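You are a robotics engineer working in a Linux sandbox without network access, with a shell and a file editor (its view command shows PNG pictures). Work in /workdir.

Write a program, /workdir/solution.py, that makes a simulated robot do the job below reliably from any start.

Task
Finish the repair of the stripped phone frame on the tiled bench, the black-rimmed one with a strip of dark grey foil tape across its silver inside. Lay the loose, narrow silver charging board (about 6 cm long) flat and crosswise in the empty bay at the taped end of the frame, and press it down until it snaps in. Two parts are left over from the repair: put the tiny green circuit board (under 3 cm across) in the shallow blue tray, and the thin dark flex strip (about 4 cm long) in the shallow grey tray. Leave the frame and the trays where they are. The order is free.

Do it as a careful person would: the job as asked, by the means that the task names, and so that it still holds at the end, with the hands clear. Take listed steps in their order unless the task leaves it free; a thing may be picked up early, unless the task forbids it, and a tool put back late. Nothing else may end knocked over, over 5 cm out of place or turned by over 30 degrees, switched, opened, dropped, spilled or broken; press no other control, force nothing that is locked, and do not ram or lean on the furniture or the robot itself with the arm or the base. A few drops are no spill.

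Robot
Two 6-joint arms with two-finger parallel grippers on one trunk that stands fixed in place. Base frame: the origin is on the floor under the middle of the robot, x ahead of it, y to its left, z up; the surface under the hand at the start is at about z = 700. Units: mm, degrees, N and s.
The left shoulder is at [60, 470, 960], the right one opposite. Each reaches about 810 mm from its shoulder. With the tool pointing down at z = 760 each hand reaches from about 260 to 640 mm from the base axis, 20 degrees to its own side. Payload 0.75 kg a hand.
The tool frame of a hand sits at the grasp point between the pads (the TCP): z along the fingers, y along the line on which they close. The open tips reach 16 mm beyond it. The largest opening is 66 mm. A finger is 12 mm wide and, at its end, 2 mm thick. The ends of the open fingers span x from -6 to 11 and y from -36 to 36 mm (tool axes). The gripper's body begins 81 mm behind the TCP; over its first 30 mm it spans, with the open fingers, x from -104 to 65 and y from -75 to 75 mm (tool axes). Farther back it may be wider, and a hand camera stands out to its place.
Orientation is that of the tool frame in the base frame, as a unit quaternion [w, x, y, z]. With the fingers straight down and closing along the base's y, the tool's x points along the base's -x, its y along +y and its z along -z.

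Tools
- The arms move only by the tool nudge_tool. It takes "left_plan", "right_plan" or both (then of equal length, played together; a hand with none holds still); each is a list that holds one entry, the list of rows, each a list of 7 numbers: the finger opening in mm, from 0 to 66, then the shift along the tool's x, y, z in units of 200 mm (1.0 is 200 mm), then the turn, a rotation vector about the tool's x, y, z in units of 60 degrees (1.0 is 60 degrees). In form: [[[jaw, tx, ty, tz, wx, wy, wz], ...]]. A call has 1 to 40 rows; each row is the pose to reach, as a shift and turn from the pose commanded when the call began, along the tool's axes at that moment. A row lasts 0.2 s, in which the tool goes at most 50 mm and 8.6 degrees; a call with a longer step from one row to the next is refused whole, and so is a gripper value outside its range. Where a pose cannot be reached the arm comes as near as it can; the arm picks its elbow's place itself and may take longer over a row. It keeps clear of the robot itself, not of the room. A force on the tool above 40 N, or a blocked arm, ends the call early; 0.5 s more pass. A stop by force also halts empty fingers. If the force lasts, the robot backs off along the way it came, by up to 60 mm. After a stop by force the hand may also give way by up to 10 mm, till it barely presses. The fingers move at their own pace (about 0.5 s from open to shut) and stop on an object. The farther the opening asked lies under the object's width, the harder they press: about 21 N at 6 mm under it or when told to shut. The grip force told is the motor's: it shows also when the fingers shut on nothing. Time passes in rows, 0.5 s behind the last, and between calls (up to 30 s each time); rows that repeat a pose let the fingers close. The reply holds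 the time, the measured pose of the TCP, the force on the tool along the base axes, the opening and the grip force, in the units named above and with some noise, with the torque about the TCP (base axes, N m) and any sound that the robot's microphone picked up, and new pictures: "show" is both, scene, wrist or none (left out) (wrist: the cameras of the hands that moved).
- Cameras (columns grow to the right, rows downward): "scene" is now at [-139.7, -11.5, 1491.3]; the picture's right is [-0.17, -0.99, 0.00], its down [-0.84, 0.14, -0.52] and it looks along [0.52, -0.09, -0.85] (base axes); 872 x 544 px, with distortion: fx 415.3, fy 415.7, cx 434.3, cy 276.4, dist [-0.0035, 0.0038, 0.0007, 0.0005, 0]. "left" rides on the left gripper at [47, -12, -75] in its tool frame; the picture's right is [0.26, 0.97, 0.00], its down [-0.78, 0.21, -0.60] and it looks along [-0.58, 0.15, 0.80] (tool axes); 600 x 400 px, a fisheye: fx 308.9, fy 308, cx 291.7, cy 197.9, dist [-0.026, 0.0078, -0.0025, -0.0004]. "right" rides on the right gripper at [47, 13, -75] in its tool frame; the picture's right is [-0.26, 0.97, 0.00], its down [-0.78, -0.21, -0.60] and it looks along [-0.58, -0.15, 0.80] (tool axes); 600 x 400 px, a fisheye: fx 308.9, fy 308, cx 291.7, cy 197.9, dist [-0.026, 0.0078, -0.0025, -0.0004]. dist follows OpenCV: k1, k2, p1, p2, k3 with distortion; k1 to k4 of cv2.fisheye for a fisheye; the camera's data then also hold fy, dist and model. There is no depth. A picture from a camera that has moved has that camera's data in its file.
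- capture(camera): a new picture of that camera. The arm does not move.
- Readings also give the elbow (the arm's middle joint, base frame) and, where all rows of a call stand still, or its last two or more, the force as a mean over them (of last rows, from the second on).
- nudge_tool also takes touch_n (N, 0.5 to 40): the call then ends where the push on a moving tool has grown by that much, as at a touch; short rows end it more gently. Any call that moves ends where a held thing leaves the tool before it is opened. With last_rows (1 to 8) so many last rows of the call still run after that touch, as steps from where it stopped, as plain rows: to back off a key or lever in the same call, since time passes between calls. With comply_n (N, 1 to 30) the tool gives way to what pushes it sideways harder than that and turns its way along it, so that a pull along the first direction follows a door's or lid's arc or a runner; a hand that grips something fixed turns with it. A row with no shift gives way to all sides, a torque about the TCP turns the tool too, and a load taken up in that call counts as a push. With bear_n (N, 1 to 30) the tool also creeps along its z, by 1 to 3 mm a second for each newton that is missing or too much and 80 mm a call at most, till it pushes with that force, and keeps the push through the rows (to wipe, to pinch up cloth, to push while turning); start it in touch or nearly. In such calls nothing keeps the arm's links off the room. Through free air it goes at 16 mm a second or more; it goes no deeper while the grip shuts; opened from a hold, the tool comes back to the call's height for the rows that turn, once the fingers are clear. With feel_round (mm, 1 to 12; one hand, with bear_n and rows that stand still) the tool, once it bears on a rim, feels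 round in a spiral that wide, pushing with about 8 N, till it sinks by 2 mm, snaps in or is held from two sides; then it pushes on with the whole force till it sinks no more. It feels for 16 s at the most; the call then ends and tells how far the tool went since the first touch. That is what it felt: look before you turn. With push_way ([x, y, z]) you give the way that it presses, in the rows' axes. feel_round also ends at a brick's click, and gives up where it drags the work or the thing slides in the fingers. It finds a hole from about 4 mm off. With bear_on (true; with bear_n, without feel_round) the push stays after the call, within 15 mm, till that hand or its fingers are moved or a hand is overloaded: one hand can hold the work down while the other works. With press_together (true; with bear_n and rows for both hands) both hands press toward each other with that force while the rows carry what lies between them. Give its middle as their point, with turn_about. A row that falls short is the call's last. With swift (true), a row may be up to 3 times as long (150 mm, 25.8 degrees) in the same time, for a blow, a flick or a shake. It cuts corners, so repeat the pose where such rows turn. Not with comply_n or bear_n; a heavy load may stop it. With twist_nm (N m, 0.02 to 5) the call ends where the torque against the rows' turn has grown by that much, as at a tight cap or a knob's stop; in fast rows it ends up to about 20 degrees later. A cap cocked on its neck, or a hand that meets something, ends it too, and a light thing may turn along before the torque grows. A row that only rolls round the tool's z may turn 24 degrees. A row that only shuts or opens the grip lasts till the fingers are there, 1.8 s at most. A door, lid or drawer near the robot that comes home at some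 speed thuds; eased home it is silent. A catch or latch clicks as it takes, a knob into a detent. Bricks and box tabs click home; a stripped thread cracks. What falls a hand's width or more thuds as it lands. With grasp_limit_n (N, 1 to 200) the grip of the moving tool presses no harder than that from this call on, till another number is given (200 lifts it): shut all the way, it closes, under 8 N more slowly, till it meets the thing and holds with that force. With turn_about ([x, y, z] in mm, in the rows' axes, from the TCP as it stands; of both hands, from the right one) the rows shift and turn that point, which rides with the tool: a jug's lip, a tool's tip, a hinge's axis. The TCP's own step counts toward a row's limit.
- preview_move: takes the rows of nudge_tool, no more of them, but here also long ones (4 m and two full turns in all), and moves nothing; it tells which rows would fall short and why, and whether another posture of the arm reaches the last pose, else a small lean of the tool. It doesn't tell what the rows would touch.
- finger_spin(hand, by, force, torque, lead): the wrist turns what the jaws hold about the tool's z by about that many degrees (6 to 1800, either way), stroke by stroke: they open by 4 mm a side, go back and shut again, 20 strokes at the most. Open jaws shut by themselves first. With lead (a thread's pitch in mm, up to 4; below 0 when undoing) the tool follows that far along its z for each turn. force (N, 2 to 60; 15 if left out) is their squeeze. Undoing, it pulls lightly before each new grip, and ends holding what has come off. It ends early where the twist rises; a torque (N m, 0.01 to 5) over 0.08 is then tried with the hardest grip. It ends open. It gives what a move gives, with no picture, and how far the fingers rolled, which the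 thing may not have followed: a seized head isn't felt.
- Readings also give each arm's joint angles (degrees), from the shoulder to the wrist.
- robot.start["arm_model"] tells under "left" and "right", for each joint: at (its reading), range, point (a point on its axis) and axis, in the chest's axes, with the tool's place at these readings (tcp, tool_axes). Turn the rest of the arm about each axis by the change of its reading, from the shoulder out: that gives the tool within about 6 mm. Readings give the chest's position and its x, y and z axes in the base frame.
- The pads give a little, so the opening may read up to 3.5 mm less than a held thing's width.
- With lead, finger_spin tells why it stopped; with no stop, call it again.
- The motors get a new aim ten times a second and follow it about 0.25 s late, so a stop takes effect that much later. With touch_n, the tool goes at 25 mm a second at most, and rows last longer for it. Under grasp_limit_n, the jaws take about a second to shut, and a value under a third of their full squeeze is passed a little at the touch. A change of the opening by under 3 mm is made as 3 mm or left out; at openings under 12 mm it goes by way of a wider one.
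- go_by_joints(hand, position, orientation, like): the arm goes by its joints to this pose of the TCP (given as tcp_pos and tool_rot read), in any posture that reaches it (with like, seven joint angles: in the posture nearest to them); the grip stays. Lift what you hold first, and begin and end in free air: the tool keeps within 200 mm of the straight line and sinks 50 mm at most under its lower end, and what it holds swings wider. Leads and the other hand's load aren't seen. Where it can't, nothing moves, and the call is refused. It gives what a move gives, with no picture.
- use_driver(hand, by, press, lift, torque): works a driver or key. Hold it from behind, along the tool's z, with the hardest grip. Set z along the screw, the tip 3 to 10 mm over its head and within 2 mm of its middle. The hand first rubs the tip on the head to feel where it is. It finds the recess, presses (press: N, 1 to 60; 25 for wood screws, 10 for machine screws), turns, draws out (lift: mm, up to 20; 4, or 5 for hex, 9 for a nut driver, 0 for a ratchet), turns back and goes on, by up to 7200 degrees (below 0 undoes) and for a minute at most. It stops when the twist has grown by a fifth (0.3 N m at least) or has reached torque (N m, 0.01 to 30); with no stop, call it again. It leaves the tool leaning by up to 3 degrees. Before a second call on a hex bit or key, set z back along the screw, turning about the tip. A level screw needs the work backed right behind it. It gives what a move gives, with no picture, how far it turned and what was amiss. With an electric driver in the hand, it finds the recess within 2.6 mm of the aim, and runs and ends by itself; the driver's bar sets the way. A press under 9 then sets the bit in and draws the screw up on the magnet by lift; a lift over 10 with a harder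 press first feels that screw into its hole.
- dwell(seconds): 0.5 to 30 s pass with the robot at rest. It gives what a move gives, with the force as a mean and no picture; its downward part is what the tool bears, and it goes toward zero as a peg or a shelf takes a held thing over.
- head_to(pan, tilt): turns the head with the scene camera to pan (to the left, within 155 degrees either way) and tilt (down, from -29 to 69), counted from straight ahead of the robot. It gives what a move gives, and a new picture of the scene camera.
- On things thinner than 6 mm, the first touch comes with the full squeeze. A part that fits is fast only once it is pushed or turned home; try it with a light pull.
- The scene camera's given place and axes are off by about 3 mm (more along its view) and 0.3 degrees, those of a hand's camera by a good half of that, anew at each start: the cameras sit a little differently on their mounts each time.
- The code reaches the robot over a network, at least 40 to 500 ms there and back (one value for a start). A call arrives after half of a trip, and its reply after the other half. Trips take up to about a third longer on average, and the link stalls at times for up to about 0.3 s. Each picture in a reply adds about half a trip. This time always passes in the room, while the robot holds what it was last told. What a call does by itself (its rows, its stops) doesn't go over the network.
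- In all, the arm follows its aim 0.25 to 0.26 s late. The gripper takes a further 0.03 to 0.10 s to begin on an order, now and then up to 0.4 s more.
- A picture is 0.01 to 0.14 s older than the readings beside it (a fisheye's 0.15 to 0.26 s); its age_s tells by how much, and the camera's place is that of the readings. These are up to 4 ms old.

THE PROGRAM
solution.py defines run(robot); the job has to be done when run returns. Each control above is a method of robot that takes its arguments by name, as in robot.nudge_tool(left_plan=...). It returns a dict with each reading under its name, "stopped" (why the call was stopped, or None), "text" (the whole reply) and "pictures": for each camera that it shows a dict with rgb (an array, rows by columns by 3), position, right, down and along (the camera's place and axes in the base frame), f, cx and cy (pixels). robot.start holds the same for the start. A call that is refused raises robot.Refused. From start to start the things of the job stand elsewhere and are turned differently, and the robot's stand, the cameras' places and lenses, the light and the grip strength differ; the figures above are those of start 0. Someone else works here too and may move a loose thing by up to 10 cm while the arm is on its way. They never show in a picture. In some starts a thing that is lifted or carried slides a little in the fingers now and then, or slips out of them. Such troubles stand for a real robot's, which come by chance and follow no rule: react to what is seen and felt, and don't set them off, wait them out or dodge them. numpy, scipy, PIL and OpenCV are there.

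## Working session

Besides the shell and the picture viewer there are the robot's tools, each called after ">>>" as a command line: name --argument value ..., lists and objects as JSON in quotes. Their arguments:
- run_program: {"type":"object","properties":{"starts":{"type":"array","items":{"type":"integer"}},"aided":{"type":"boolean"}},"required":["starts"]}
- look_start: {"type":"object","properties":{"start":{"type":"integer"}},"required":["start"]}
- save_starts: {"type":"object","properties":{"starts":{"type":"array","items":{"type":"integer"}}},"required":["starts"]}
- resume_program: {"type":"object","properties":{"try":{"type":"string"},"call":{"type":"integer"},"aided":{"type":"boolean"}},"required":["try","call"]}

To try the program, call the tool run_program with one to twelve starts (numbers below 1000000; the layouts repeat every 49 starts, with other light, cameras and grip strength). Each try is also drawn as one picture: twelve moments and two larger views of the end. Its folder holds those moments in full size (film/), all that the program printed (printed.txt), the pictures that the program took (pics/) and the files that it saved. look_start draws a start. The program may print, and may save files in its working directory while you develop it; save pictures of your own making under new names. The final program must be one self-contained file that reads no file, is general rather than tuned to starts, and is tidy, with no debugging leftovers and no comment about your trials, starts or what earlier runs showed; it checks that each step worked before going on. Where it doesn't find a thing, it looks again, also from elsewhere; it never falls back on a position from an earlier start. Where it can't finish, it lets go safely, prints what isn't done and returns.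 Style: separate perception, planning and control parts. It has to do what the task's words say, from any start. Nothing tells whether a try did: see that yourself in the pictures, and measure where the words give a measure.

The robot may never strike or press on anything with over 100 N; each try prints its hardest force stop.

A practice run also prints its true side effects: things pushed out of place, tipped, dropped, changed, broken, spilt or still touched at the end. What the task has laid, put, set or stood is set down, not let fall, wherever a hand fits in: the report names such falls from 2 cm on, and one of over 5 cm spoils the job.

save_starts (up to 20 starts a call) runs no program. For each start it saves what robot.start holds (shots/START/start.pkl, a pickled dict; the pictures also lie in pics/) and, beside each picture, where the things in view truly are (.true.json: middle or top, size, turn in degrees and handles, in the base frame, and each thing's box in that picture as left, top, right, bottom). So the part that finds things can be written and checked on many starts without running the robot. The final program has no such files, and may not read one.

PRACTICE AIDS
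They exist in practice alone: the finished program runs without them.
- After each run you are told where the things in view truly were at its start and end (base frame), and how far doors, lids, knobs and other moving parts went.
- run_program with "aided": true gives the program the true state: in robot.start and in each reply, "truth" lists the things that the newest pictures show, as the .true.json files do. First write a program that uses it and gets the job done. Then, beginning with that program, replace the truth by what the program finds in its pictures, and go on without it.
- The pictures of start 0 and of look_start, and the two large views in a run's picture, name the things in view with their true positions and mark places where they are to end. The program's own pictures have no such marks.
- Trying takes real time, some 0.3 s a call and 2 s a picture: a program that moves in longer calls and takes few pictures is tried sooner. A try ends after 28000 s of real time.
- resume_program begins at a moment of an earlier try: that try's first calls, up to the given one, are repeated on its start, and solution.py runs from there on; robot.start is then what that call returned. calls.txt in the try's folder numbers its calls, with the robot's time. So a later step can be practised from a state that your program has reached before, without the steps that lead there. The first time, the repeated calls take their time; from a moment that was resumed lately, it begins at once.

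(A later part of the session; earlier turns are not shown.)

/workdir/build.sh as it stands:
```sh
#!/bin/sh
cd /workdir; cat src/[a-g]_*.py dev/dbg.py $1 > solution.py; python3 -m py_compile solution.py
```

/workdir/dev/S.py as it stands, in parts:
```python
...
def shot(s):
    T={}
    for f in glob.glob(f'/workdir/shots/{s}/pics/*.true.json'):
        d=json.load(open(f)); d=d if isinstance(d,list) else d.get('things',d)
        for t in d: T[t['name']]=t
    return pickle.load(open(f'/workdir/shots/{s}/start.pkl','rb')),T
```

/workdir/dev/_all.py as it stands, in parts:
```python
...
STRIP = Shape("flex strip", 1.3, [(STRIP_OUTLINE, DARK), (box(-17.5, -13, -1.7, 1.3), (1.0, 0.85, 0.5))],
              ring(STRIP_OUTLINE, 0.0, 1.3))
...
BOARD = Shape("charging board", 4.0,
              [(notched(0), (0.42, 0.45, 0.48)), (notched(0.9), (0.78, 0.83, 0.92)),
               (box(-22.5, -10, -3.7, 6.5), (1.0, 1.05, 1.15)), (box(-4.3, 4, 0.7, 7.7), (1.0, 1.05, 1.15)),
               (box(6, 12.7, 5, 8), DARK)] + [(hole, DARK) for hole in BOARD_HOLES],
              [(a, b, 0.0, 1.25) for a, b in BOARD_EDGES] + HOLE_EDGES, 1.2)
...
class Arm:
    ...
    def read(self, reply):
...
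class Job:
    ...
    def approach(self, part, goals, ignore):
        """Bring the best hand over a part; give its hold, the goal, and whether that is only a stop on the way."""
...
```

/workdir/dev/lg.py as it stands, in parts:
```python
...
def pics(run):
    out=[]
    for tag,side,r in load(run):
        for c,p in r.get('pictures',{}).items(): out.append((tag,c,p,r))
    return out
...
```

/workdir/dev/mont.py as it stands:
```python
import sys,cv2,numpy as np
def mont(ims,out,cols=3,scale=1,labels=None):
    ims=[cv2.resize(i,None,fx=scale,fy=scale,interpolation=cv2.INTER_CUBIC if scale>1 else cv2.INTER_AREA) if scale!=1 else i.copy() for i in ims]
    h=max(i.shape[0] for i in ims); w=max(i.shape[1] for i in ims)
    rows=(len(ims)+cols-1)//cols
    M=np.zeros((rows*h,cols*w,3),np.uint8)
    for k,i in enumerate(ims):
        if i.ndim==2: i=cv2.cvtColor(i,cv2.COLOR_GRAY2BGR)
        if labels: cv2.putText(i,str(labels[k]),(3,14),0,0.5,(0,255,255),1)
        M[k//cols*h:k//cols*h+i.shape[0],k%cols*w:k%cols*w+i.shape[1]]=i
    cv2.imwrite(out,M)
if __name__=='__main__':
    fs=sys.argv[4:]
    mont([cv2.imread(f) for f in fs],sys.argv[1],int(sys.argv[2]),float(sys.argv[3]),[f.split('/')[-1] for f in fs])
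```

```bash
cd /workdir; cat dev/dbg.py dev/main.py dev/e10.py dev/S.py dev/lg.py dev/course.py dev/say.sh
```

```text
import pickle as _pk
np.set_printoptions(precision=2, suppress=True, linewidth=200)
LOG=[]
def trace(*a):
    a=[round(float(x),2) if isinstance(x,(float,np.floating)) else (f'{x.shape.name}({x.x:.1f},{x.y:.1f},{x.yaw:.1f})' if isinstance(x,Place) else x) for x in a]
    print(f'[{len(LOG)}]',*a,file=open('say.txt','a'))
def truth(r,name):
    for t in r.get('truth',[]):
        if t['name']==name: return t
class Spy:
    def __init__(s,robot): s._r=robot; s.start=robot.start; s.Refused=robot.Refused; LOG.append(('start',None,robot.start))
    def __getattr__(s,n):
        f=getattr(s._r,n)
        def g(**kw):
            r=f(**kw); LOG.append((n,kw,r))
            if r.get('stopped'): trace('STOPPED',r['stopped'])
            extra=[l for l in r.get('text','').split('\n') if 'sound' in l or 'click' in l or 'heard' in l]
            if extra: trace('SOUND',extra)
            return r
        return g
def dump(): _pk.dump(LOG,open('log.pkl','wb'))
def tr(A):
    t=truth(A.reply,'charging board'); f=truth(A.reply,'stripped phone frame')
    c=[(x['name'][:4],x['now']) for x in A.reply.get('truth',[]) if 'catch' in x['name']]
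    if not(t and f): return c
    d=(np.array(t['centre'])-f['centre'])@yawed(f['yaw'])
    return f"T {d[0]+62.5:.1f} {d[1]:.1f} z{t['foot_top_z']} yaw{wrap(t['yaw']-f['yaw'],180)} tilt{t['tilt']} {c}"
def run(robot):
    robot=Spy(robot)
    try: work(robot)
    finally: dump()
def run(robot):
    robot=Spy(robot)
    try: main(robot)
    finally: dump()
TNAME={STRIP:'black flex strip',GREEN:'small circuit board',BOARD:'charging board'}
YO={STRIP:-22,GREEN:-6,BOARD:90}
def monitor(A,part,jaw,tag,rot):
    t0=truth(A.reply,TNAME[part]); out=''; z=A.tip.copy()
    def note():
        t=truth(A.reply,TNAME[part])
        if not t: return '(?)'
        d=(np.array(t['centre'])-t0['centre'])@yawed(t0['yaw']+YO[part])
        return f"({d[0]:.0f},{d[1]:.0f},{d[2]:.0f},t{t['tilt']},g{A.gap},F{A.reply[A.side+'_finger_force']:.0f})"
    A.jaw=jaw
    try:
        for _ in range(2): A.play([A.aim]*2,grasp_limit_n=200); out+=note()
        A.move(A.tip+8*UP,A.rot,2.0); out+='^'+note(); A.play([A.aim]*10); out+=note()
        A.move(z,rot,2.0)
    except Trouble as e: out+=note()+str(e)[-60:-30]
    trace('TRIAL',part.name[:4],tag,out)
def main(robot):
    J=Job(robot); J.overview()
    hold,goal,_=J.approach(BOARD,[(0.0,bay_place(J.world.places[FRAME]))],(FRAME,)); A=J.arms[hold.side]
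    h=replace(hold,lean=0); A.jaw=h.jaw; tip,rot=h.pose(J.world.places[BOARD]); A.move(tip+14*UP,rot,6.0); J.see(A,BOARD,10); floor=None
    for up,sq in ((0,3),(0,8),(0.8,3),(0.8,8),(1.6,3),(1.6,8),(2.2,3)):
        tip,rot=h.pose(J.see(A,BOARD,20)); A.settle(tip+6*UP,rot,0.6,2.5); A.touch_down(tip-2.5*UP,rot); floor=A.tip[2]
        if up: A.settle(A.tip+up*UP,rot,2.0,0.25)
        monitor(A,BOARD,max(0,h.grip.width-sq),f'floor{floor-700:.1f} up{A.tip[2]-floor:.1f} sq{sq}',rot)
        A.jaw=h.jaw; A.play([A.resting(A.joints)]*3); A.move(tip+9*UP,rot,3.0)
    part=STRIP
    hold,goal,_=J.approach(part,tray_goals(part,J.world.places[GREY_TRAY]),()); A=J.arms[hold.side]
    h=Hold(hold.side,hold.grip,180.0,-15); A.jaw=12.0
    tip,rot=h.pose(J.world.places[part]); A.move(tip+16*UP,rot,8.0); tip,rot=h.pose(J.see(A,part,20)); A.move(tip+6*UP,rot,3.0); tip,rot=h.pose(J.see(A,part,20))
    A.settle(tip+5*UP,rot,0.7,2.5); h0=replace(h,lean=0); tip,rot=h0.pose(J.world.places[part]); A.move(tip+5*UP,rot,3.0); tip,rot=h0.pose(J.see(A,part,20)); A.settle(tip+4*UP,rot,0.7,2.5)
    A.jaw=8.5; A.touch_down(tip-2*UP,rot); t=truth(A.reply,TNAME[part]); d=wrap(180-(t['yaw']-22))
    rot=yawed(d*1.25)@rot; way=A.route(np.r_[A.tip[:2],698.0],rot,2.0); A.play([x+A.pushing(j,2)-A.resting(j) for x,j in zip(A.leads(way),way)]); trace('TR turned',truth(A.reply,TNAME[part]))
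    t=truth(A.reply,TNAME[part]); J.world.note(replace(J.world.places[part],yaw=t['yaw']-22)); A.move(A.tip+9*UP,rot,3.0)
    for k,(sq,depth) in enumerate(((2,3),(4,3),(6,3),(6,1.5),(6,0.7))):
        pl=J.see(A,part,25); t=truth(A.reply,TNAME[part]); shift=np.array([246-t['centre'][0],0,0])
        if abs(shift[0])>2:
            A.jaw=0.0; rot=hand_rotation(0,-15); at=pl.point(-6,0,0)
            A.move(at+8*UP,rot,4.0); pl=J.see(A,part,10); at=pl.point(-5,0,1.3); A.settle(at+5*UP,rot,0.6,2.5); A.touch_down(at-2*UP,rot)
            for _ in range(2):
                t=truth(A.reply,TNAME[part]); shift=np.array([246-t['centre'][0],0,0]); a=A.tip
                way=A.route(np.r_[(A.tip+shift*(1 if abs(shift[0])<30 else 0.9))[:2],698.0],rot,3.0); aims=[x+A.pushing(j,4)-A.resting(j) for x,j in zip(A.leads(way),way)]; A.play(aims+[aims[-1]]*2+[A.pushing(way[-1],3)])
                J.world.note(replace(J.world.places[part],x=J.world.places[part].x+A.tip[0]-a[0],y=J.world.places[part].y+A.tip[1]-a[1])); trace('TR dragged',truth(A.reply,TNAME[part]))
            A.move(A.tip+8*UP,rot,3.0); A.grip(14.0); pl=J.see(A,part,25)
        t=truth(A.reply,TNAME[part]); A.jaw=14.0
        over=(t['centre'][0]-240)+3+0.8*depth+4.7; rot=hand_rotation(pl.yaw+180,-15); at=pl.point(over,0,1.3)
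        A.move(at+6*UP,rot,3.0); pl=J.see(A,part,10); at=pl.point(over,0,1.3); A.settle(at+4*UP,rot,0.6,2.0)
        A.move(at+(1.0-depth)*UP,rot,1.5); A.settle(at+(1.0-depth)*UP,rot,0.8,0.4)
        monitor(A,part,5.8-min(sq,5.8),f'over{over:.0f} z{A.tip[2]-at[2]-1:.1f} f{A.force[2]:.0f} sq{sq}',A.rot)
        A.jaw=14.0; A.play([A.resting(A.joints)]*3); A.move(at+9*UP,rot,3.0)
# offline access to the sources
import sys,glob,pickle
sys.path.insert(0,'/workdir/dev')
import types
_m=types.ModuleType('sol'); sys.modules['sol']=_m
_src=''.join(open(f).read() for f in sorted(glob.glob('/workdir/src/[a-z]_*.py')))
exec(compile(_src,'/workdir/dev/_all.py','exec'),_m.__dict__); open('/workdir/dev/_all.py','w').write(_src)
_m.trace=lambda *a:None
from sol import *
from lg import load,rundir,pics
from mont import mont
np.set_printoptions(precision=2,suppress=True,linewidth=220)
def truth(r,name):
    for t in r.get('truth',[]):
        if t['name']==name: return t
def draw(pic,place,col=(0,0,255),im=None,s=1):
    if im is None: im=cv2.resize(pic.rgb[:,:,::-1],None,fx=s,fy=s,interpolation=cv2.INTER_CUBIC)
    pts,_=place.shape.edges(place.local(pic.eye))
    px=pic.pixels(pts@yawed(place.yaw).T+place.origin)
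    for p,ok in zip(px,pic.shows(px)):
        cv2.circle(im,tuple((((p+0.5)*s-0.5)*16).astype(int)),12,col if ok else (128,128,128),-1,cv2.LINE_AA,4)
    return im
import json
TN={'black flex strip':STRIP,'small circuit board':GREEN,'charging board':BOARD,'stripped phone frame':FRAME,'blue board tray':BLUE_TRAY,'grey scrap tray':GREY_TRAY}
YOFF={'black flex strip':-22,'small circuit board':-6,'charging board':90}
def shot(s):
    T={}
    for f in glob.glob(f'/workdir/shots/{s}/pics/*.true.json'):
        d=json.load(open(f)); d=d if isinstance(d,list) else d.get('things',d)
        for t in d: T[t['name']]=t
    return pickle.load(open(f'/workdir/shots/{s}/start.pkl','rb')),T
import pickle,sys,cv2,numpy as np,glob
sys.path.insert(0,'/workdir/dev')
from mont import mont
def rundir(run):
    a=str(run).split('_')
    return sorted(glob.glob(f'/workdir/runs/{int(a[0]):03d}_'+(f'start{a[1]}' if len(a)>1 else '*')))[0]
def load(run):
    d=rundir(run)
    return pickle.load(open(d+'/log.pkl','rb'))
def pics(run):
    out=[]
    for tag,side,r in load(run):
        for c,p in r.get('pictures',{}).items(): out.append((tag,c,p,r))
    return out
if __name__=='__main__':
    P=pics(sys.argv[1]); idx=[int(a) for a in sys.argv[4:]] or range(len(P))
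    mont([P[i][2]['rgb'][:,:,::-1] for i in idx],'/workdir/pics/a.png',int(sys.argv[2]),float(sys.argv[3]),[f'{i} {P[i][0]}' for i in idx])
import sys,re; sys.path.insert(0,'/workdir/dev')
from S import *
run=sys.argv[1]; L=load(run); prev=0
for l in open(rundir(run)+'/say.txt'):
    m=re.match(r'\[(\d+)\] TRIAL (\S+)\s+(.*)',l)
    if not m: continue
    i=int(m[1]); n={'gree':'small circuit board','flex':'black flex strip','char':'charging board'}[m[2][:4]]
    if len(sys.argv)>2 and sys.argv[2] not in m[2]: prev=i; continue
    # closing call: first with grasp_limit
    ks=[k for k in range(prev+1,i) if L[k][1] and 'grasp_limit_n' in L[k][1]]
    prev=i
    if not ks: continue
    k=ks[-1]; t0=truth(L[k-1][2],n)
    if not t0: continue
    side='left' if 'left_plan' in L[k][1] else 'right'
    R=yawed(t0['yaw']+YOFF[n]); c0=np.array(t0['centre']); out=[]
    rot=tool_reading(L[k][2],side)[1]; flip=round(wrap(np.degrees(np.arctan2(-rot[1,0],-rot[0,0]))-t0['yaw']-YOFF[n]))
    for j in range(k,min(i+1,len(L))):
        t=truth(L[j][2],n)
        if t and L[j][0]=='nudge_tool': d=(np.array(t['centre'])-c0)@R; out.append(f"{L[j][2]['time']-L[k-1][2]['time']:.1f}s({d[0]:.0f},{d[1]:.0f},{d[2]:.0f})g{L[j][2][side+'_finger_gap']}")
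    res=re.search(r'stage=(\w+)',m[3]); why=re.search(r'why=(\w+)',m[3])
    print(i,m[2],' '.join(m[3].split()[:5]),'flip',flip,res and res[1],why[1] if why else '',' '.join(out))
#!/bin/sh
# say.sh RUN_START [grep -v pattern]
d=$(python3 -c "import sys;sys.path.insert(0,'/workdir/dev');import glob;a='$1'.split('_');print(sorted(glob.glob(f'/workdir/runs/{int(a[0]):03d}_'+(f'start{a[1]}' if len(a)>1 else '*')))[0])")
grep -v "${2:-survey\|likeness\|\] move}" $d/say.txt | sed -e "s/Hold(side='\(.\)[a-z]*', grip=Grip(x=[^,]*, y=[^,]*, z=[^,]*, yaw=\([^,]*\),[^)]*)/\1 g\2/" -e 's/  */ /g' | cut -c1-200
```

```bash
cd /workdir; python3 - <<'E'
import sys; sys.path.insert(0,'dev')
from S import *
st,T=shot(6)
for k,t in T.items(): print({a:b for a,b in t.items() if a not in('box',)})
E
for r in 13_3 14_15 14_52 15 16 17 18 19; do echo == $r; dev/say.sh $r | grep -c TRIAL; done; dev/say.sh 17 | grep TRIAL | head -50; cat dev/e8.py
```

```text
{'name': 'stripped phone frame', 'centre': [425.0, -32.0, 703.0], 'size': [150.0, 72.0, 6.0], 'yaw': 29.0, 'tilt': 0, 'foot_top_z': [700.0, 705.0]}
{'name': 'small circuit board', 'centre': [306.0, 148.0, 701.0], 'size': [28.0, 24.0, 1.0], 'yaw': 50.0, 'tilt': 0, 'foot_top_z': [700.0, 701.0]}
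{'name': 'board tray', 'top': [500.0, 170.0, 702.0], 'size': [176.0, 116.0], 'yaw': -90.0}
{'name': 'black flex strip', 'centre': [385.0, -192.0, 701.0], 'size': [41.0, 20.0, 1.0], 'yaw': 169.0, 'tilt': 0, 'foot_top_z': [700.0, 701.0]}
{'name': 'scrap tray', 'top': [471.0, -375.0, 702.0], 'size': [176.0, 116.0], 'yaw': -4.0}
{'name': 'grey scrap tray', 'centre': [471.0, -375.0, 712.0], 'size': [190.0, 130.0, 24.0], 'yaw': -4.0, 'tilt': 0, 'foot_top_z': [700.0, 724.0]}
{'name': 'charging board', 'centre': [370.0, 80.0, 702.0], 'size': [16.0, 62.0, 4.0], 'yaw': -90.0, 'tilt': 0, 'foot_top_z': [700.0, 704.0]}
{'name': 'foil tape strip', 'centre': [400.0, -65.0, 702.0], 'size': [18.0, 24.0, 0.0], 'yaw': 29.0, 'tilt': 0, 'foot_top_z': [702.0, 702.0]}
{'name': 'foil tape tail', 'centre': [382.0, -33.0, 702.0], 'moves': 'turns', 'axis': [0.87, 0.49, 0.0], 'pivot': [386.0, -40.0, 702.0], 'now': 0.2, 'shut_open': [0.0, 100.0]}
{'name': 'far board catch', 'centre': [355.0, -35.0, 703.0], 'moves': 'slides', 'axis': [-0.49, 0.87, 0.0], 'now': -0.0, 'shut_open': [0.0, 1.0]}
{'name': 'narrow charger lead tip', 'centre': [593.0, -493.0, 703.0], 'size': [24.0, 10.0, 6.0], 'yaw': 179.0, 'tilt': 0, 'foot_top_z': [700.0, 705.0]}
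{'name': 'blue board tray', 'centre': [500.0, 170.0, 712.0], 'size': [190.0, 130.0, 24.0], 'yaw': -90.0, 'tilt': 0, 'foot_top_z': [700.0, 724.0]}
{'name': 'wide charger lead tip', 'centre': [659.0, -468.0, 703.0], 'size': [24.0, 10.0, 6.0], 'yaw': 135.0, 'tilt': 0, 'foot_top_z': [700.0, 705.0]}
{'name': 'gold phone back cover', 'centre': [809.0, -268.0, 961.0], 'size': [160.0, 99.0, 7.0], 'yaw': -147.0, 'tilt': 2, 'foot_top_z': [954.0, 968.0]}
{'name': 'white charging lead', 'centre': [674.0, -532.0, 711.0], 'corners': [[705.0, -568.0, 718.0], [628.0, -490.0, 702.0], [605.0, -493.0, 702.0], [696.0, -590.0, 727.0]], 'top_z': 728.0}
== 13_3
0
== 14_15
36
== 14_52
36
== 15
30
== 16
0
== 17
44
== 18
7
== 19
14
[17] TRIAL flex lim6 P8 -20 9 -11 a=z3.1,y0.2,r0.1,f19 stage=empty b=z2.8,y2.1,r0.4,f20 gap=12.0 F=4.6 gap2=0.0 t=([705.0, 729.0], 92)
[39] TRIAL flex lim6 L9 0 9 -11 why=neither hand can take the flex strip to its place
[41] TRIAL flex pos4 L3 10 4 11 why=neither hand can take the flex strip to its place
[43] TRIAL flex pos4 L9 10 4 11 why=neither hand can take the flex strip to its place
[45] TRIAL flex lim6 P8 10 9 -11 why=neither hand can take the flex strip to its place
[47] TRIAL flex pos2 L9 20 9 11 why=neither hand can take the flex strip to its place
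[49] TRIAL flex pos4 P8 20 9 11 why=neither hand can take the flex strip to its place
[51] TRIAL flex pos2 L3 20 4 -11 why=neither hand can take the flex strip to its place
[53] TRIAL flex pos2 L3 -20 4 0 why=neither hand can take the flex strip to its place
[55] TRIAL flex pos4 P8 0 4 11 why=neither hand can take the flex strip to its place
[57] TRIAL flex pos4 L9 0 9 0 why=neither hand can take the flex strip to its place
[59] TRIAL flex pos4 L3 -20 4 0 why=neither hand can take the flex strip to its place
[61] TRIAL flex pos4 L9 0 4 -11 why=neither hand can take the flex strip to its place
[63] TRIAL flex lim6 P8 -10 4 -11 why=neither hand can take the flex strip to its place
[65] TRIAL flex pos2 L3 -20 9 11 why=neither hand can take the flex strip to its place
[67] TRIAL flex lim6 L9 -10 4 11 why=neither hand can take the flex strip to its place
[69] TRIAL flex lim6 L3 -10 4 0 why=neither hand can take the flex strip to its place
[71] TRIAL flex pos4 L9 -10 9 -11 why=neither hand can take the flex strip to its place
[73] TRIAL flex lim6 P8 0 4 0 why=neither hand can take the flex strip to its place
[75] TRIAL flex pos2 L3 10 4 0 why=neither hand can take the flex strip to its place
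[77] TRIAL flex pos2 P8 0 4 0 why=neither hand can take the flex strip to its place
[79] TRIAL flex pos2 L3 -20 4 11 why=neither hand can take the flex strip to its place
[81] TRIAL flex pos4 L3 20 9 -11 why=neither hand can take the flex strip to its place
[83] TRIAL flex pos2 L3 20 4 -11 why=neither hand can take the flex strip to its place
[85] TRIAL flex pos2 P8 10 4 -11 why=neither hand can take the flex strip to its place
[87] TRIAL flex pos2 L9 10 4 11 why=neither hand can take the flex strip to its place
[89] TRIAL flex lim6 L3 10 9 11 why=neither hand can take the flex strip to its place
[91] TRIAL flex pos2 L9 0 9 11 why=neither hand can take the flex strip to its place
[93] TRIAL flex lim6 P8 -20 9 -11 why=neither hand can take the flex strip to its place
[95] TRIAL flex lim6 L9 -10 9 -11 why=neither hand can take the flex strip to its place
[97] TRIAL flex pos2 L3 20 9 0 why=neither hand can take the flex strip to its place
[99] TRIAL flex pos2 L3 -10 9 0 why=neither hand can take the flex strip to its place
[101] TRIAL flex pos4 P8 -10 9 0 why=neither hand can take the flex strip to its place
[103] TRIAL flex pos4 P8 20 4 0 why=neither hand can take the flex strip to its place
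[105] TRIAL flex pos4 P8 -20 4 0 why=neither hand can take the flex strip to its place
[107] TRIAL flex pos4 L9 -20 9 11 why=neither hand can take the flex strip to its place
[109] TRIAL flex lim6 L9 -10 9 0 why=neither hand can take the flex strip to its place
[111] TRIAL flex pos2 L3 10 4 0 why=neither hand can take the flex strip to its place
[113] TRIAL flex pos4 L9 -20 9 -11 why=neither hand can take the flex strip to its place
[115] TRIAL flex lim6 P8 10 9 -11 why=neither hand can take the flex strip to its place
[117] TRIAL flex pos4 P8 20 4 -11 why=neither hand can take the flex strip to its place
[119] TRIAL flex lim6 L3 20 9 0 why=neither hand can take the flex strip to its place
[121] TRIAL flex pos2 P8 0 9 11 why=neither hand can take the flex strip to its place
[123] TRIAL flex lim6 L9 0 4 11 why=neither hand can take the flex strip to its place
def run(robot):
    robot=Spy(robot)
    try: main(robot)
    finally: dump()
TNAME={STRIP:'black flex strip',GREEN:'small circuit board',BOARD:'charging board'}
def main(robot):
    J=Job(robot); J.overview(); rng=np.random.default_rng(int(abs(robot.start['left_tcp_pos'][0])*10))
    rng=np.random.default_rng(5)
    for part,tray,n in ((STRIP,GREY_TRAY,45),):
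        planned=None
        F=lambda v: rng.permutation(np.resize(np.array(v,object),n))
        for mode,down,lean,extra,x in zip(F(['pos2','lim6','pos4']),F(['L3','L9','P8']),F([-20,-10,0,10,20]),F([4,9]),F([-11,0,11])):
            out={}
            if mode=='lim6' and down=='P8': down='L3'
            try:
                if planned is None or np.linalg.norm(planned.origin-J.world.places[part].origin)>30 or abs(wrap(planned.yaw-J.world.places[part].yaw))>30 or planned.shape is not J.world.places[part].shape:
                    hold,goal,_=J.approach(part,tray_goals(part,J.world.places[tray]),()); planned=J.world.places[part]
                    A=J.arms[hold.side]; w=hold.grip.width
                    tip,rot=hold.pose(J.world.places[part]); A.move(tip+16*UP,rot,8.0)
                if J.world.places[part].shape is STRIP_ON_EDGE:
                    pl=J.world.places[part]; A.jaw=0.0; n_=heading(pl.yaw+90); A.move(pl.point(0,-8,12),A.rot,5.0); A.move(pl.point(0,-8,3.5),A.rot,3.0); A.move(pl.point(0,3,3.5),A.rot,2.0); A.jaw=15.0; A.move(pl.point(0,3,20),A.rot,3.0)
                    trace('TR toppled',J.see(A,part,30)); planned=None; continue
                h=replace(hold,lean=lean,grip=replace(hold.grip,x=x,depth=0.7)); A.jaw=w+extra
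                if J.world.strain(A.chain,h,J.world.places[part],(part,))>6: trace('skip',lean); continue
                tip,rot=h.pose(J.world.places[part])
                if not A.is_at(tip+6*UP,rot,3,4): A.move(tip+7*UP,rot,3.0)
                J.see(A,part,30); tip,rot=h.pose(J.world.places[part])
                if not A.is_at(tip+6*UP,rot,3,4): A.move(tip+6*UP,rot,3.0); J.see(A,part,8); tip,rot=h.pose(J.world.places[part])
                A.settle(tip+4*UP,rot,0.7,2.5)
                def state(): return f"z{A.tip[2]-tip[2]:.1f},y{(A.tip-tip)@rot[:,1]:.1f},r{-turn_vector(A.rot@rot.T)@rot[:,0]:.1f},f{A.force[2]:.0f}"
                way=A.route(tip-1.5*UP,rot,2.0); aims=A.leads(way)
                push=lambda f: A.pushing(way[-1],f)-A.resting(way[-1])
                last={'L3':aims[-1]+push(1),'L9':aims[-1]+push(4),'P8':A.pushing(way[-1],8)}[down]
                A.play(aims+[aims[-1]]*2+[last]*3)
                out['a']=state(); out['stage']='close'
                A.jaw=0.0 if mode=='lim6' else max(0,w-float(mode[3:])); js=[A.jaw]*(8 if mode=='lim6' else 4)
                A.read(robot.nudge_tool(**{A.side+'_plan':[[[j,0,0,0,0,0,0] for j in js]]},grasp_limit_n=6 if mode=='lim6' else 200))
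                if A.reply['stopped']: st=A.reply['stopped']; A.engage(); raise Trouble(st)
                out.update(b=state(),gap=A.gap,F=A.reply[A.side+'_finger_force'],stage='lift')
                A.move(A.tip+7*UP,A.rot,2.0); t=truth(A.reply,TNAME[part])
                out.update(gap2=A.gap,t=t and (t['foot_top_z'],t['tilt']),stage='OK' if w-1.6<A.gap<w+1 and A.reply[A.side+'_finger_force']>2 else 'empty')
                if out['stage']=='OK': A.move(tip+0.5*UP,rot,2.0)
            except Lost: trace('lost'); J.find(part); planned=None; continue
            except Trouble as e: out['why']='force' if 'force' in str(e) else 'left' if 'left the' in str(e) else str(e)
            trace('TRIAL',part.name[:4]+str(LOOKS[part].index(J.world.places[part].shape)),mode,down,lean,extra,x,' '.join(f'{k}={v}' for k,v in out.items()))
            try: A.jaw=hold.jaw; A.play([A.resting(A.joints)]*3,grasp_limit_n=200); A.move(np.r_[A.tip[:2],707],A.rot,3.0)
            except Trouble as e: trace('TR',e)
```

View /workdir/start0/pics/000_scene.png

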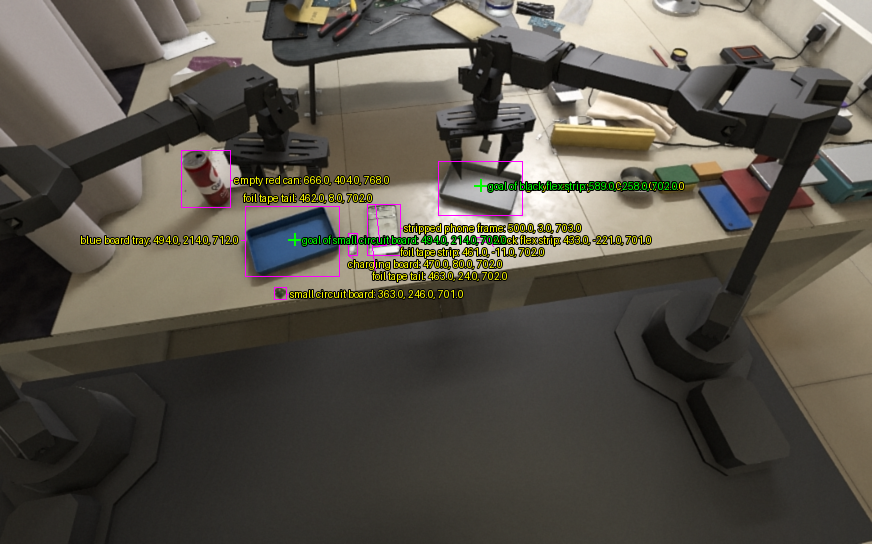

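```bash
cd /workdir; for r in 14_15 14_52; do echo == $r; python3 dev/course.py $r | cut -c1-150 | head -24; done; for r in 18 19; do echo == $r; dev/say.sh $r | grep TRIAL | cut -c1-200; done
```

```text
== 14_15
18 green lim5 8 -1.2 0 z=-0.27 flip 178 lift left 2.9s(4,-1,0)g22.4 5.6s(6,0,0)g0.0 8.9s(6,0,0)g32.0
35 green lim5 0 -1.2 12 z=-0.19 flip 179 close force 1.7s(-13,0,0)g14.2 5.0s(-13,0,0)g32.0
45 green lim5 3 -1.2 12 z=0.7 flip 179 lift left 2.6s(1,0,0)g22.3 5.0s(1,0,0)g0.0 8.3s(1,0,0)g32.0
54 green pos1.5 3 -1.2 0 z=0.32 flip 178 close left 2.7s(1,1,0)g20.0 6.0s(0,6,0)g31.7
63 green pos1.5 0 1.2 0 z=0.29 flip 179 lift left 2.3s(0,0,0)g22.3 3.0s(0,-1,0)g19.7 6.4s(0,-1,0)g31.7
72 green full 8 1.2 0 z=0.26 flip 178 lift left 2.3s(5,2,0)g21.6 4.1s(5,2,0)g0.0 7.4s(5,2,0)g32.0
82 green pos3 0 -1.2 12 z=0.49 flip 179 lift left 2.5s(6,0,0)g21.9 4.2s(8,-0,0)g18.3 7.3s(8,-0,0)g31.4
92 green pos1.5 8 -1.2 0 z=-0.04 flip 178 lift left 2.3s(0,-2,0)g22.3 4.2s(1,-2,0)g19.7 7.5s(1,-2,0)g31.7
102 green pos3 8 1.2 0 z=-0.4 flip 179 lift force 2.2s(3,2,0)g22.1 3.6s(3,1,0)g17.6 6.9s(2,3,0)g31.6
112 green pos3 0 1.2 0 z=-0.13 flip 179 OK  2.4s(-1,-1,0)g21.6 5.1s(-1,-0,7)g21.4 7.7s(0,-1,0)g21.4 10.4s(0,-1,0)g31.4
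122 green full 3 0.0 12 z=0.11 flip 179 OK  2.3s(5,0,0)g21.6 4.9s(5,0,7)g21.6 7.6s(4,0,0)g21.6 9.6s(4,0,0)g31.6
132 green lim5 3 1.2 0 z=-0.1 flip 179 lift left 2.8s(3,1,0)g22.4 5.3s(4,0,0)g0.0 8.6s(4,0,0)g32.0
141 green pos1.5 3 0.0 0 z=-0.21 flip 179 OK  2.3s(-2,-2,0)g22.3 4.9s(-2,-1,8)g22.3 7.6s(-1,1,2)g22.3 9.8s(-1,1,0)g31.4
153 green lim5 8 -1.2 12 z=0.23 flip 179 lift left 2.6s(3,-2,0)g22.3 5.0s(4,-2,0)g0.0 8.3s(4,-2,0)g32.0
162 green pos1.5 0 -1.2 12 z=0.3 flip 180 lift left 2.3s(0,-1,0)g21.9 3.7s(0,0,0)g20.9 7.0s(-2,3,0)g31.9
174 green pos3 8 0.0 12 z=-0.01 flip 179 OK  2.4s(1,0,0)g22.1 5.1s(1,-1,7)g22.1 7.7s(1,-1,0)g22.1 10.1s(1,-1,0)g32.1
183 green lim5 8 0.0 12 z=-0.1 flip 179 empty  6.8s(0,0,0)g29.7 9.5s(0,0,0)g0.0 12.1s(0,0,0)g0.0 14.3s(0,0,0)g32.0
190 green full 0 0.0 12 z=-0.14 flip 179 OK  2.3s(1,2,0)g21.8 5.0s(-0,1,7)g21.8 7.6s(1,0,1)g21.8 9.9s(1,0,0)g31.8
203 green pos3 3 1.2 0 z=-0.62 flip 179 lift left 2.2s(3,1,0)g22.0 4.0s(2,-0,0)g20.4 7.2s(2,-0,0)g31.4
214 green pos3 0 0.0 12 z=-0.09 flip 179 OK  2.4s(0,0,0)g22.1 5.2s(1,-0,7)g22.1 7.6s(1,-0,1)g22.1 9.8s(1,-0,0)g32.1
224 green full 3 0.0 0 z=-0.39 flip 179 lift left 2.3s(0,0,0)g21.7 4.1s(-0,-4,0)g0.0 7.4s(-0,-4,0)g32.0
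235 green pos1.5 0 0.0 12 z=0.02 flip 179 OK  2.5s(1,2,0)g22.3 5.1s(1,1,6)g22.3 7.6s(1,1,0)g22.3 9.8s(1,1,0)g31.4
245 green full 3 1.2 12 z=0.29 flip -180 lift left 2.2s(1,1,0)g21.6 3.9s(1,-0,0)g0.0 7.1s(1,10,0)g31.8
275 flex pos1.5 3 0.0 0 z=1.45 flip -3 OK  2.1s(0,0,0)g5.6 4.7s(2,1,8)g5.6 7.9s(0,0,0)g5.6 10.4s(0,0,0)g14.6
== 14_52
22 green lim5 0 0.0 12 z=-0.23 flip -2 empty  3.1s(5,-1,0)g20.5 5.5s(5,-0,0)g0.0 7.9s(5,-0,0)g0.0 9.9s(5,-0,0)g32.0
33 green lim5 3 0.0 0 z=-0.32 flip -2 empty  3.6s(27,-1,0)g0.0 6.0s(27,-1,0)g0.0 8.2s(27,-1,0)g0.0 10.2s(27,-1,0)g32.0
43 green pos3 0 0.0 0 z=-0.49 flip -3 lift left 2.2s(4,-0,0)g21.8 3.5s(2,12,0)g20.3 6.1s(2,12,0)g31.3
59 green full 8 1.2 0 z=-0.46 flip -2 empty  2.0s(16,-1,-1)g0.0 4.5s(16,-2,0)g0.0 6.9s(16,-2,0)g0.0 8.9s(16,-2,0)g32.0
71 green pos3 3 0.0 12 z=-0.2 flip -2 OK  2.1s(4,-1,0)g21.6 4.7s(4,-1,0)g20.2 7.1s(4,-1,0)g20.2 9.1s(4,-1,0)g32.1
81 green full 0 1.2 0 z=-0.17 flip -2 empty  2.0s(6,7,0)g0.0 4.4s(6,7,0)g0.0 7.2s(6,7,0)g0.0 9.2s(6,7,0)g32.0
92 green pos3 8 0.0 12 z=-0.34 flip -2 OK  2.0s(5,0,0)g21.4 4.4s(6,-1,0)g20.0 6.6s(6,-1,0)g20.0 8.6s(6,-1,0)g32.0
103 green pos3 8 0.0 12 z=-0.25 flip -2 OK  1.9s(5,0,0)g21.1 4.3s(5,0,0)g19.4 6.6s(5,0,0)g19.4 8.6s(5,0,0)g31.5
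111 green pos1.5 8 -1.2 12 z=-0.08 flip -1 close left 2.0s(3,0,0)g21.1 4.8s(3,0,0)g30.9
121 green full 8 1.2 12 z=-0.5 flip -2 empty  2.1s(6,-1,0)g0.0 4.6s(6,-2,0)g0.0 7.1s(6,-2,0)g0.0 9.0s(6,-2,0)g32.0
140 green lim5 8 1.2 0 z=-0.29 flip -2 empty  6.6s(-0,-4,0)g24.1 9.0s(18,-6,0)g0.0 11.4s(18,-6,0)g0.0 13.4s(18,-6,0)g32.0
150 green pos1.5 0 -1.2 12 z=0.07 flip -3 close left 1.9s(1,1,0)g19.8 4.7s(1,-5,0)g31.5
163 green full 8 -1.2 12 z=-0.03 flip -2 lift left 2.0s(-1,1,0)g21.4 3.3s(-1,1,0)g0.0 6.1s(-1,1,0)g32.0
172 green full 3 0.0 12 z=-0.23 flip -3 lift left 2.0s(1,-1,0)g21.4 3.5s(2,-0,0)g0.0 6.4s(2,-0,0)g32.0
182 green pos1.5 3 1.2 12 z=-0.34 flip -2 lift left 2.2s(1,-1,0)g22.0 3.6s(4,-0,0)g19.9 6.4s(4,-0,0)g31.9
199 green pos1.5 3 1.2 0 z=5.46 flip -2 OK  2.0s(0,0,0)g21.1 4.4s(0,0,0)g21.1 8.8s(0,0,0)g21.1 10.7s(0,0,0)g32.0
216 green pos1.5 0 0.0 0 z=12.79 flip -2 OK  2.1s(0,0,0)g21.3 4.5s(0,0,0)g21.3 9.5s(0,0,0)g21.3 11.3s(0,0,0)g31.3
233 green full 3 -1.2 12 z=12.9 flip -2 empty  2.0s(0,0,0)g0.0 4.4s(0,0,0)g0.0 9.4s(0,0,0)g0.0 11.4s(0,0,0)g32.0
250 green lim5 3 1.2 0 z=12.91 flip -2 empty  3.6s(0,0,0)g0.0 6.0s(0,0,0)g0.0 11.1s(0,0,0)g0.0 13.1s(0,0,0)g32.0
267 green pos3 0 -1.2 12 z=13.32 flip -2 OK  2.3s(0,0,0)g20.0 4.9s(0,0,0)g20.0 10.2s(0,0,0)g20.0 12.1s(0,0,0)g32.0
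284 green lim5 8 -1.2 0 z=11.34 flip -2 empty  3.6s(0,0,0)g0.0 6.0s(0,0,0)g0.0 11.0s(0,0,0)g0.0 13.0s(0,0,0)g32.0
301 green lim5 0 -1.2 0 z=13.05 flip -2 empty  3.6s(0,0,0)g0.0 6.0s(0,0,0)g0.0 11.2s(0,0,0)g0.0 13.3s(0,0,0)g32.0
320 flex full 3 -1.2 12 z=1.76 flip -179 lift left 2.0s(0,0,0)g4.5 3.8s(0,0,0)g0.0 6.6s(0,0,0)g15.0
332 flex full 8 -1.2 0 z=1.04 flip -179 OK  2.0s(-3,-1,2)g4.7 4.4s(-4,-2,10)g4.7 7.0s(-2,-1,2)g4.7 9.0s(-2,-1,0)g14.7
== 18
[18] TRIAL flex0 pos2 L9 20 9 0 a=z1.7,y-0.2,r-0.1,f19 stage=empty b=z1.3,y2.8,r0.6,f22 gap=6.2 F=6.0 gap2=4.5 t=([700.0, 701.0], 0)
[28] TRIAL flex0 lim6 L9 20 9 11 a=z1.1,y0.9,r0.2,f17 stage=empty b=z1.2,y4.6,r0.6,f21 gap=8.0 F=5.5 gap2=0.0 t=([700.0, 701.0], 0)
[36] TRIAL flex1 pos2 P8 -10 4 11 a=z5.6,y-2.0,r-0.4,f21 stage=empty b=z5.6,y-1.9,r-0.4,f20 gap=8.2 F=0.0 gap2=3.2 t=([700.0, 701.0], 0)
[50] TRIAL flex0 pos2 P8 -10 9 -11 a=z2.9,y0.3,r0.0,f20 stage=lift b=z2.9,y-0.6,r-0.1,f16 gap=4.5 F=2.9 why=left
[68] TRIAL flex0 pos4 L3 0 4 0 a=z1.1,y-0.9,r-0.2,f13 stage=close why=force
[78] TRIAL flex0 pos2 L9 10 4 -11 a=z0.8,y0.1,r0.1,f17 stage=close why=left
[89] TRIAL flex0 lim6 L3 20 9 0 a=z1.7,y-0.6,r-0.2,f12 stage=lift b=z1.5,y0.2,r-0.3,f13 gap=5.2 F=3.9 why=left
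== 19
[21] TRIAL flex0 weak -19.5 a=z1.8,x-0.5,y-0.3,f2 stage=lift c=(-1,0,g6.0,F3)(-1,0,g6.0,F4)(-0,0,g6.0,F4)(-2,0,g4.5,F0) b=z1.8,x-0.5,y-0.5,f1 why=left
[35] TRIAL flex0 weak -12 a=z1.5,x-0.2,y-0.3,f4 stage=OK c=(-5,1,g6.0,F2)(-5,1,g6.0,F2)(-5,1,g6.0,F3)(-5,8,g6.0,F2)(-5,8,g6.0,F2) b=z1.5,x-0.3,y-0.5,f1
[64] TRIAL gree0 rest 9 a=z-0.2,x-1.1,y0.7,f4 stage=empty c=(20,0,g20.5,F0)(20,0,g20.5,F0)(20,0,g20.5,F0)(21,0,g20.5,F0)(21,0,g20.5,F0) b=z0.0,x-1.9,y1.1,f1
[95] TRIAL gree0 press 7.5 a=z-0.1,x-1.1,y0.2,f17 stage=close c=(25,0,g19.5,F0) why=left
[119] TRIAL gree0 weak 9 a=z0.0,x0.3,y0.2,f0 stage=empty c=(28,0,g22.0,F0)(28,0,g22.0,F0)(28,0,g22.0,F0)(28,0,g22.0,F0)(28,0,g22.0,F0) b=z-0.1,x-0.4,y-0.4,f2
[136] TRIAL gree0 quick 7.5 a=z-0.3,x1.6,y-0.5,f19 stage=empty c=(23,0,g19.0,F0)(23,0,g19.0,F0)
[159] TRIAL gree0 rest 9 a=z-0.2,x0.7,y-0.5,f2 stage=empty c=(29,0,g19.5,F0)(29,0,g19.5,F0)(29,0,g19.5,F0)(29,0,g19.5,F0)(29,0,g19.5,F0) b=z-0.2,x0.3,y0.0,f1
[179] TRIAL gree0 rest 7.5 a=z-0.2,x-0.4,y-0.0,f0 stage=empty c=(26,0,g19.5,F0)(26,0,g19.5,F0)(26,0,g19.5,F0)(26,0,g19.5,F0)(26,0,g19.5,F0) b=z-0.2,x0.2,y0.2,f1
[196] TRIAL gree0 quick 7.5 a=z-0.1,x-0.4,y0.3,f15 stage=empty c=(21,0,g19.5,F0)(21,0,g19.5,F0)
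[215] TRIAL gree0 press 9 a=z-0.3,x0.0,y-0.1,f18 stage=empty c=(20,0,g20.0,F0)(20,0,g20.0,F0)(20,0,g20.0,F0)(20,0,g20.0,F0)(20,0,g20.0,F0) b=z-0.2,x-2.9,y0.8,f15
[237] TRIAL gree0 press 7.5 a=z-0.3,x-3.6,y-1.0,f12 stage=empty c=(18,0,g19.0,F0)(18,0,g19.2,F1)(18,0,g19.5,F1)(19,0,g19.0,F0)(19,0,g19.0,F0) b=z-0.2,x-4.2,y1.7,f13
[257] TRIAL gree0 quick 9 a=z-0.3,x0.3,y-0.3,f17 stage=empty c=(20,0,g20.5,F0)(20,0,g20.5,F0)
[278] TRIAL gree0 weak 9 a=z0.1,x-0.7,y-0.3,f1 stage=lift c=(3,0,g22.5,F4)(3,0,g22.5,F4)(3,0,g22.5,F3)(9,0,g21.2,F0) b=z0.1,x-1.4,y-0.2,f1 why=left
[292] TRIAL gree0 weak 7.5 a=z0.3,x0.4,y1.1,f0 stage=lift c=(4,0,g22.8,F3)(6,0,g22.5,F2)(6,0,g22.5,F2)(7,0,g21.2,F0) b=z0.3,x0.4,y1.1,f-0 why=left
```

```bash
cd /workdir; python3 - <<'E'
s=open('dev/e10.py').read()
a=s.index("    hold,goal,_=J.approach(BOARD"); b=s.index("    part=STRIP")
open('dev/e11.py','w').write(s[:a]+s[b:])
E
./build.sh dev/e11.py
```

```text
(no output)
```

>>> run_program --starts '[6]' --aided true

```text
start 6: the program crashed; ended at 125 s after 48 calls; force stops 0; side effects: none; picture: runs/021_start6/film.png
truly, at the start (base frame, mm): stripped phone frame middle [425.0, -32.0, 703.0], turned 29.0 degrees; small circuit board middle [306.0, 148.0, 701.0], turned 50.0 degrees; board tray top [500.0, 170.0, 702.0], turned -90.0 degrees; black flex strip middle [385.0, -192.0, 701.0], turned 169.0 degrees; scrap tray top [471.0, -375.0, 702.0], turned -4.0 degrees; grey scrap tray middle [471.0, -375.0, 712.0], turned -4.0 degrees; charging board middle [370.0, 80.0, 702.0], turned -90.0 degrees; foil tape strip middle [400.0, -65.0, 702.0], turned 29.0 degrees; foil tape tail middle [390.0, -47.0, 702.0], turned to -0.2 degrees (shut 0.0, open 100.0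); far board catch middle [355.0, -35.0, 703.0], slid to -0.0 (shut 0.0, open 1.0); narrow charger lead tip middle [593.0, -493.0, 703.0], turned 179.0 degrees; foil tape tail middle [382.0, -33.0, 702.0], turned to 0.2 degrees (shut 0.0, open 100.0); blue board tray middle [500.0, 170.0, 712.0], turned -90.0 degrees; wide charger lead tip middle [659.0, -468.0, 703.0], turned 135.0 degrees; gold phone back cover middle [809.0, -268.0, 961.0], turned -147.0 degrees; white charging lead middle [674.0, -532.0, 711.0]
truly, at the end (base frame, mm): stripped phone frame middle [425.0, -32.0, 703.0], turned 29.0 degrees; small circuit board middle [306.0, 148.0, 701.0], turned 50.0 degrees; board tray top [500.0, 170.0, 702.0], turned -90.0 degrees; black flex strip middle [253.0, -183.0, 701.0], turned -161.0 degrees; scrap tray top [471.0, -375.0, 702.0], turned -4.0 degrees; near board catch middle [386.0, -90.0, 703.0], slid to -0.0 (shut 0.0, open 1.0); far board catch middle [355.0, -35.0, 703.0], slid to -0.0 (shut 0.0, open 1.0); foil tape strip middle [400.0, -65.0, 702.0], turned 29.0 degrees; foil tape tail middle [390.0, -47.0, 702.0], turned to -0.2 degrees (shut 0.0, open 100.0); foil tape tail middle [382.0, -33.0, 702.0], turned to 0.2 degrees (shut 0.0, open 100.0); grey scrap tray middle [471.0, -375.0, 712.0], turned -4.0 degrees; charging board middle [370.0, 80.0, 702.0], turned -90.0 degrees; empty red can middle [566.0, 404.0, 768.0], turned -132.0 degrees; blue board tray middle [500.0, 170.0, 712.0], turned -90.0 degrees; white backlight panel middle [667.0, 276.0, 713.0], turned -128.0 degrees
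truly, parts that move: foil tape tail turns from 0 (shut) to 100 (open) degrees: -0.2 at the start, -0.2 to -0.2 on the way, -0.2 at the end; far board catch slides from 0 (shut) to 1 (open) mm: -0 at the start, -0 to -0 on the way, -0 at the end; foil tape tail turns from 0 (shut) to 100 (open) degrees: 0.2 at the start, 0.2 to 0.2 on the way, 0.2 at the end; near board catch slides from 0 (shut) to 1 (open) mm: -0 at the start, -0 to -0 on the way, -0 at the end
Traceback (most recent call last):
  File "solution.py", line 1342, in run
    try: main(robot)
         ~~~~^^^^^^^
  File "solution.py", line 1374, in main
    A.move(at+8*UP,rot,4.0); pl=J.see(A,part,10); at=pl.point(-5,0,1.3); A.settle(at+5*UP,rot,0.6,2.5); A.touch_down(at-2*UP,rot)
                                ~~~~~^^^^^^^^^^^
  File "solution.py", line 1058, in see
    raise Lost(shape)
<run_path>.Lost: the flex strip is not where it was
```

```bash
cd /workdir; dev/say.sh 21 survey | tail -22; python3 - <<'E'
import sys; sys.path.insert(0,'dev')
from S import *
P=pics(21); n=len(P); print(n)
mont([P[i][2]['rgb'][:,:,::-1] for i in range(n-2,n)],'pics/a.png',2,1.4,['a','b'])
E
```

```text
[35] likeness flex strip [(0.4, 244, -185, 355), (0.39, 251, -186, 175), (0.36, 242, -185, 180), (0.33, 253, -186, 350)]
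[35] locate 0 flex strip(250.1,-185.4,178.8) seen 0.48 matched 0.82 [3.05 1.08 1.55] [1.28 1.65 1.18]
[36] settled 1 [ 0.45 -0.34 -0.97 -0.2 0. 0.04]
[37] move right [ 227.01 -184.89 699.3 ] miss [-1.3 -1.59 -0.09]
[39] settled 2 [ 0.37 -0.19 -0.09 -0.11 -0.11 -0.09]
[42] move right [ 227.16 -184.16 707.37] miss [ 0.33 0.74 -0.42]
[44] move right [ 226.63 -184.7 699.39] miss [ 0.2 0.63 -0.4 ]
[44] TRIAL flex over23 z-2.9 f-0 sq2 (0,-1,0,t0,g5.2,F5)(0,-1,0,t0,g5.2,F4)^(0,-2,7,t0,g5.2,F4)(0,-2,7,t0,g5.2,F4)
[46] move right [ 227.01 -184.89 710.3 ] miss [ 0.25 0.48 -0.72]
[47] likeness flex strip [(0.5, 251, -185, 180), (0.49, 245, -184, 355), (0.44, 260, -186, 175), (0.41, 254, -185, 355)]
[47] locate 0 flex strip(250.8,-185.0,179.3) seen 0.63 matched 0.75 [3.08 1.14 1.55] [0.99 1.64 0.98]
[47] likeness flex strip [(0.52, 251, -185, 175), (0.51, 251, -185, 355), (0.46, 240, -185, 0), (0.46, 242, -185, 180)]
[47] locate 0 flex strip(250.8,-185.0,179.3) seen 0.63 matched 0.75 [3.08 1.14 1.55] [0.99 1.64 0.98]
[47] likeness flex strip [(0.62, 251, -186, 175), (0.56, 242, -185, 175), (0.54, 260, -186, 175), (0.45, 233, -185, 0)]
[47] locate 0 flex strip(250.8,-185.0,179.3) seen 0.63 matched 0.75 [3.08 1.14 1.55] [0.99 1.64 0.98]
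[48] move right [ 256.77 -185.03 708. ] miss [-0.54 -0.43 -0.08]
[49] likeness flex strip [(0.43, 257, -187, 180), (0.4, 248, -187, 170), (0.38, 248, -187, 350), (0.3, 257, -187, 355)]
[49] locate 0 flex strip(250.5,-186.7,179.5) seen 0.52 matched 0.57 [3.06 1.15 1.55] [1.3 1.68 1.02]
[49] likeness flex strip [(0.45, 255, -187, 175), (0.43, 255, -187, 355), (0.41, 245, -186, 175), (0.4, 246, -187, 0)]
[49] locate 0 flex strip(250.5,-186.7,179.5) seen 0.52 matched 0.57 [3.06 1.15 1.55] [1.3 1.68 1.02]
[49] likeness flex strip [(0.32, 257, -189, 170), (0.31, 248, -187, 170), (0.23, 260, -180, 24), (0.17, 243, -176, 0)]
[49] locate 0 flex strip(250.5,-186.7,179.5) seen 0.52 matched 0.57 [3.06 1.15 1.55] [1.3 1.68 1.02]
14
```

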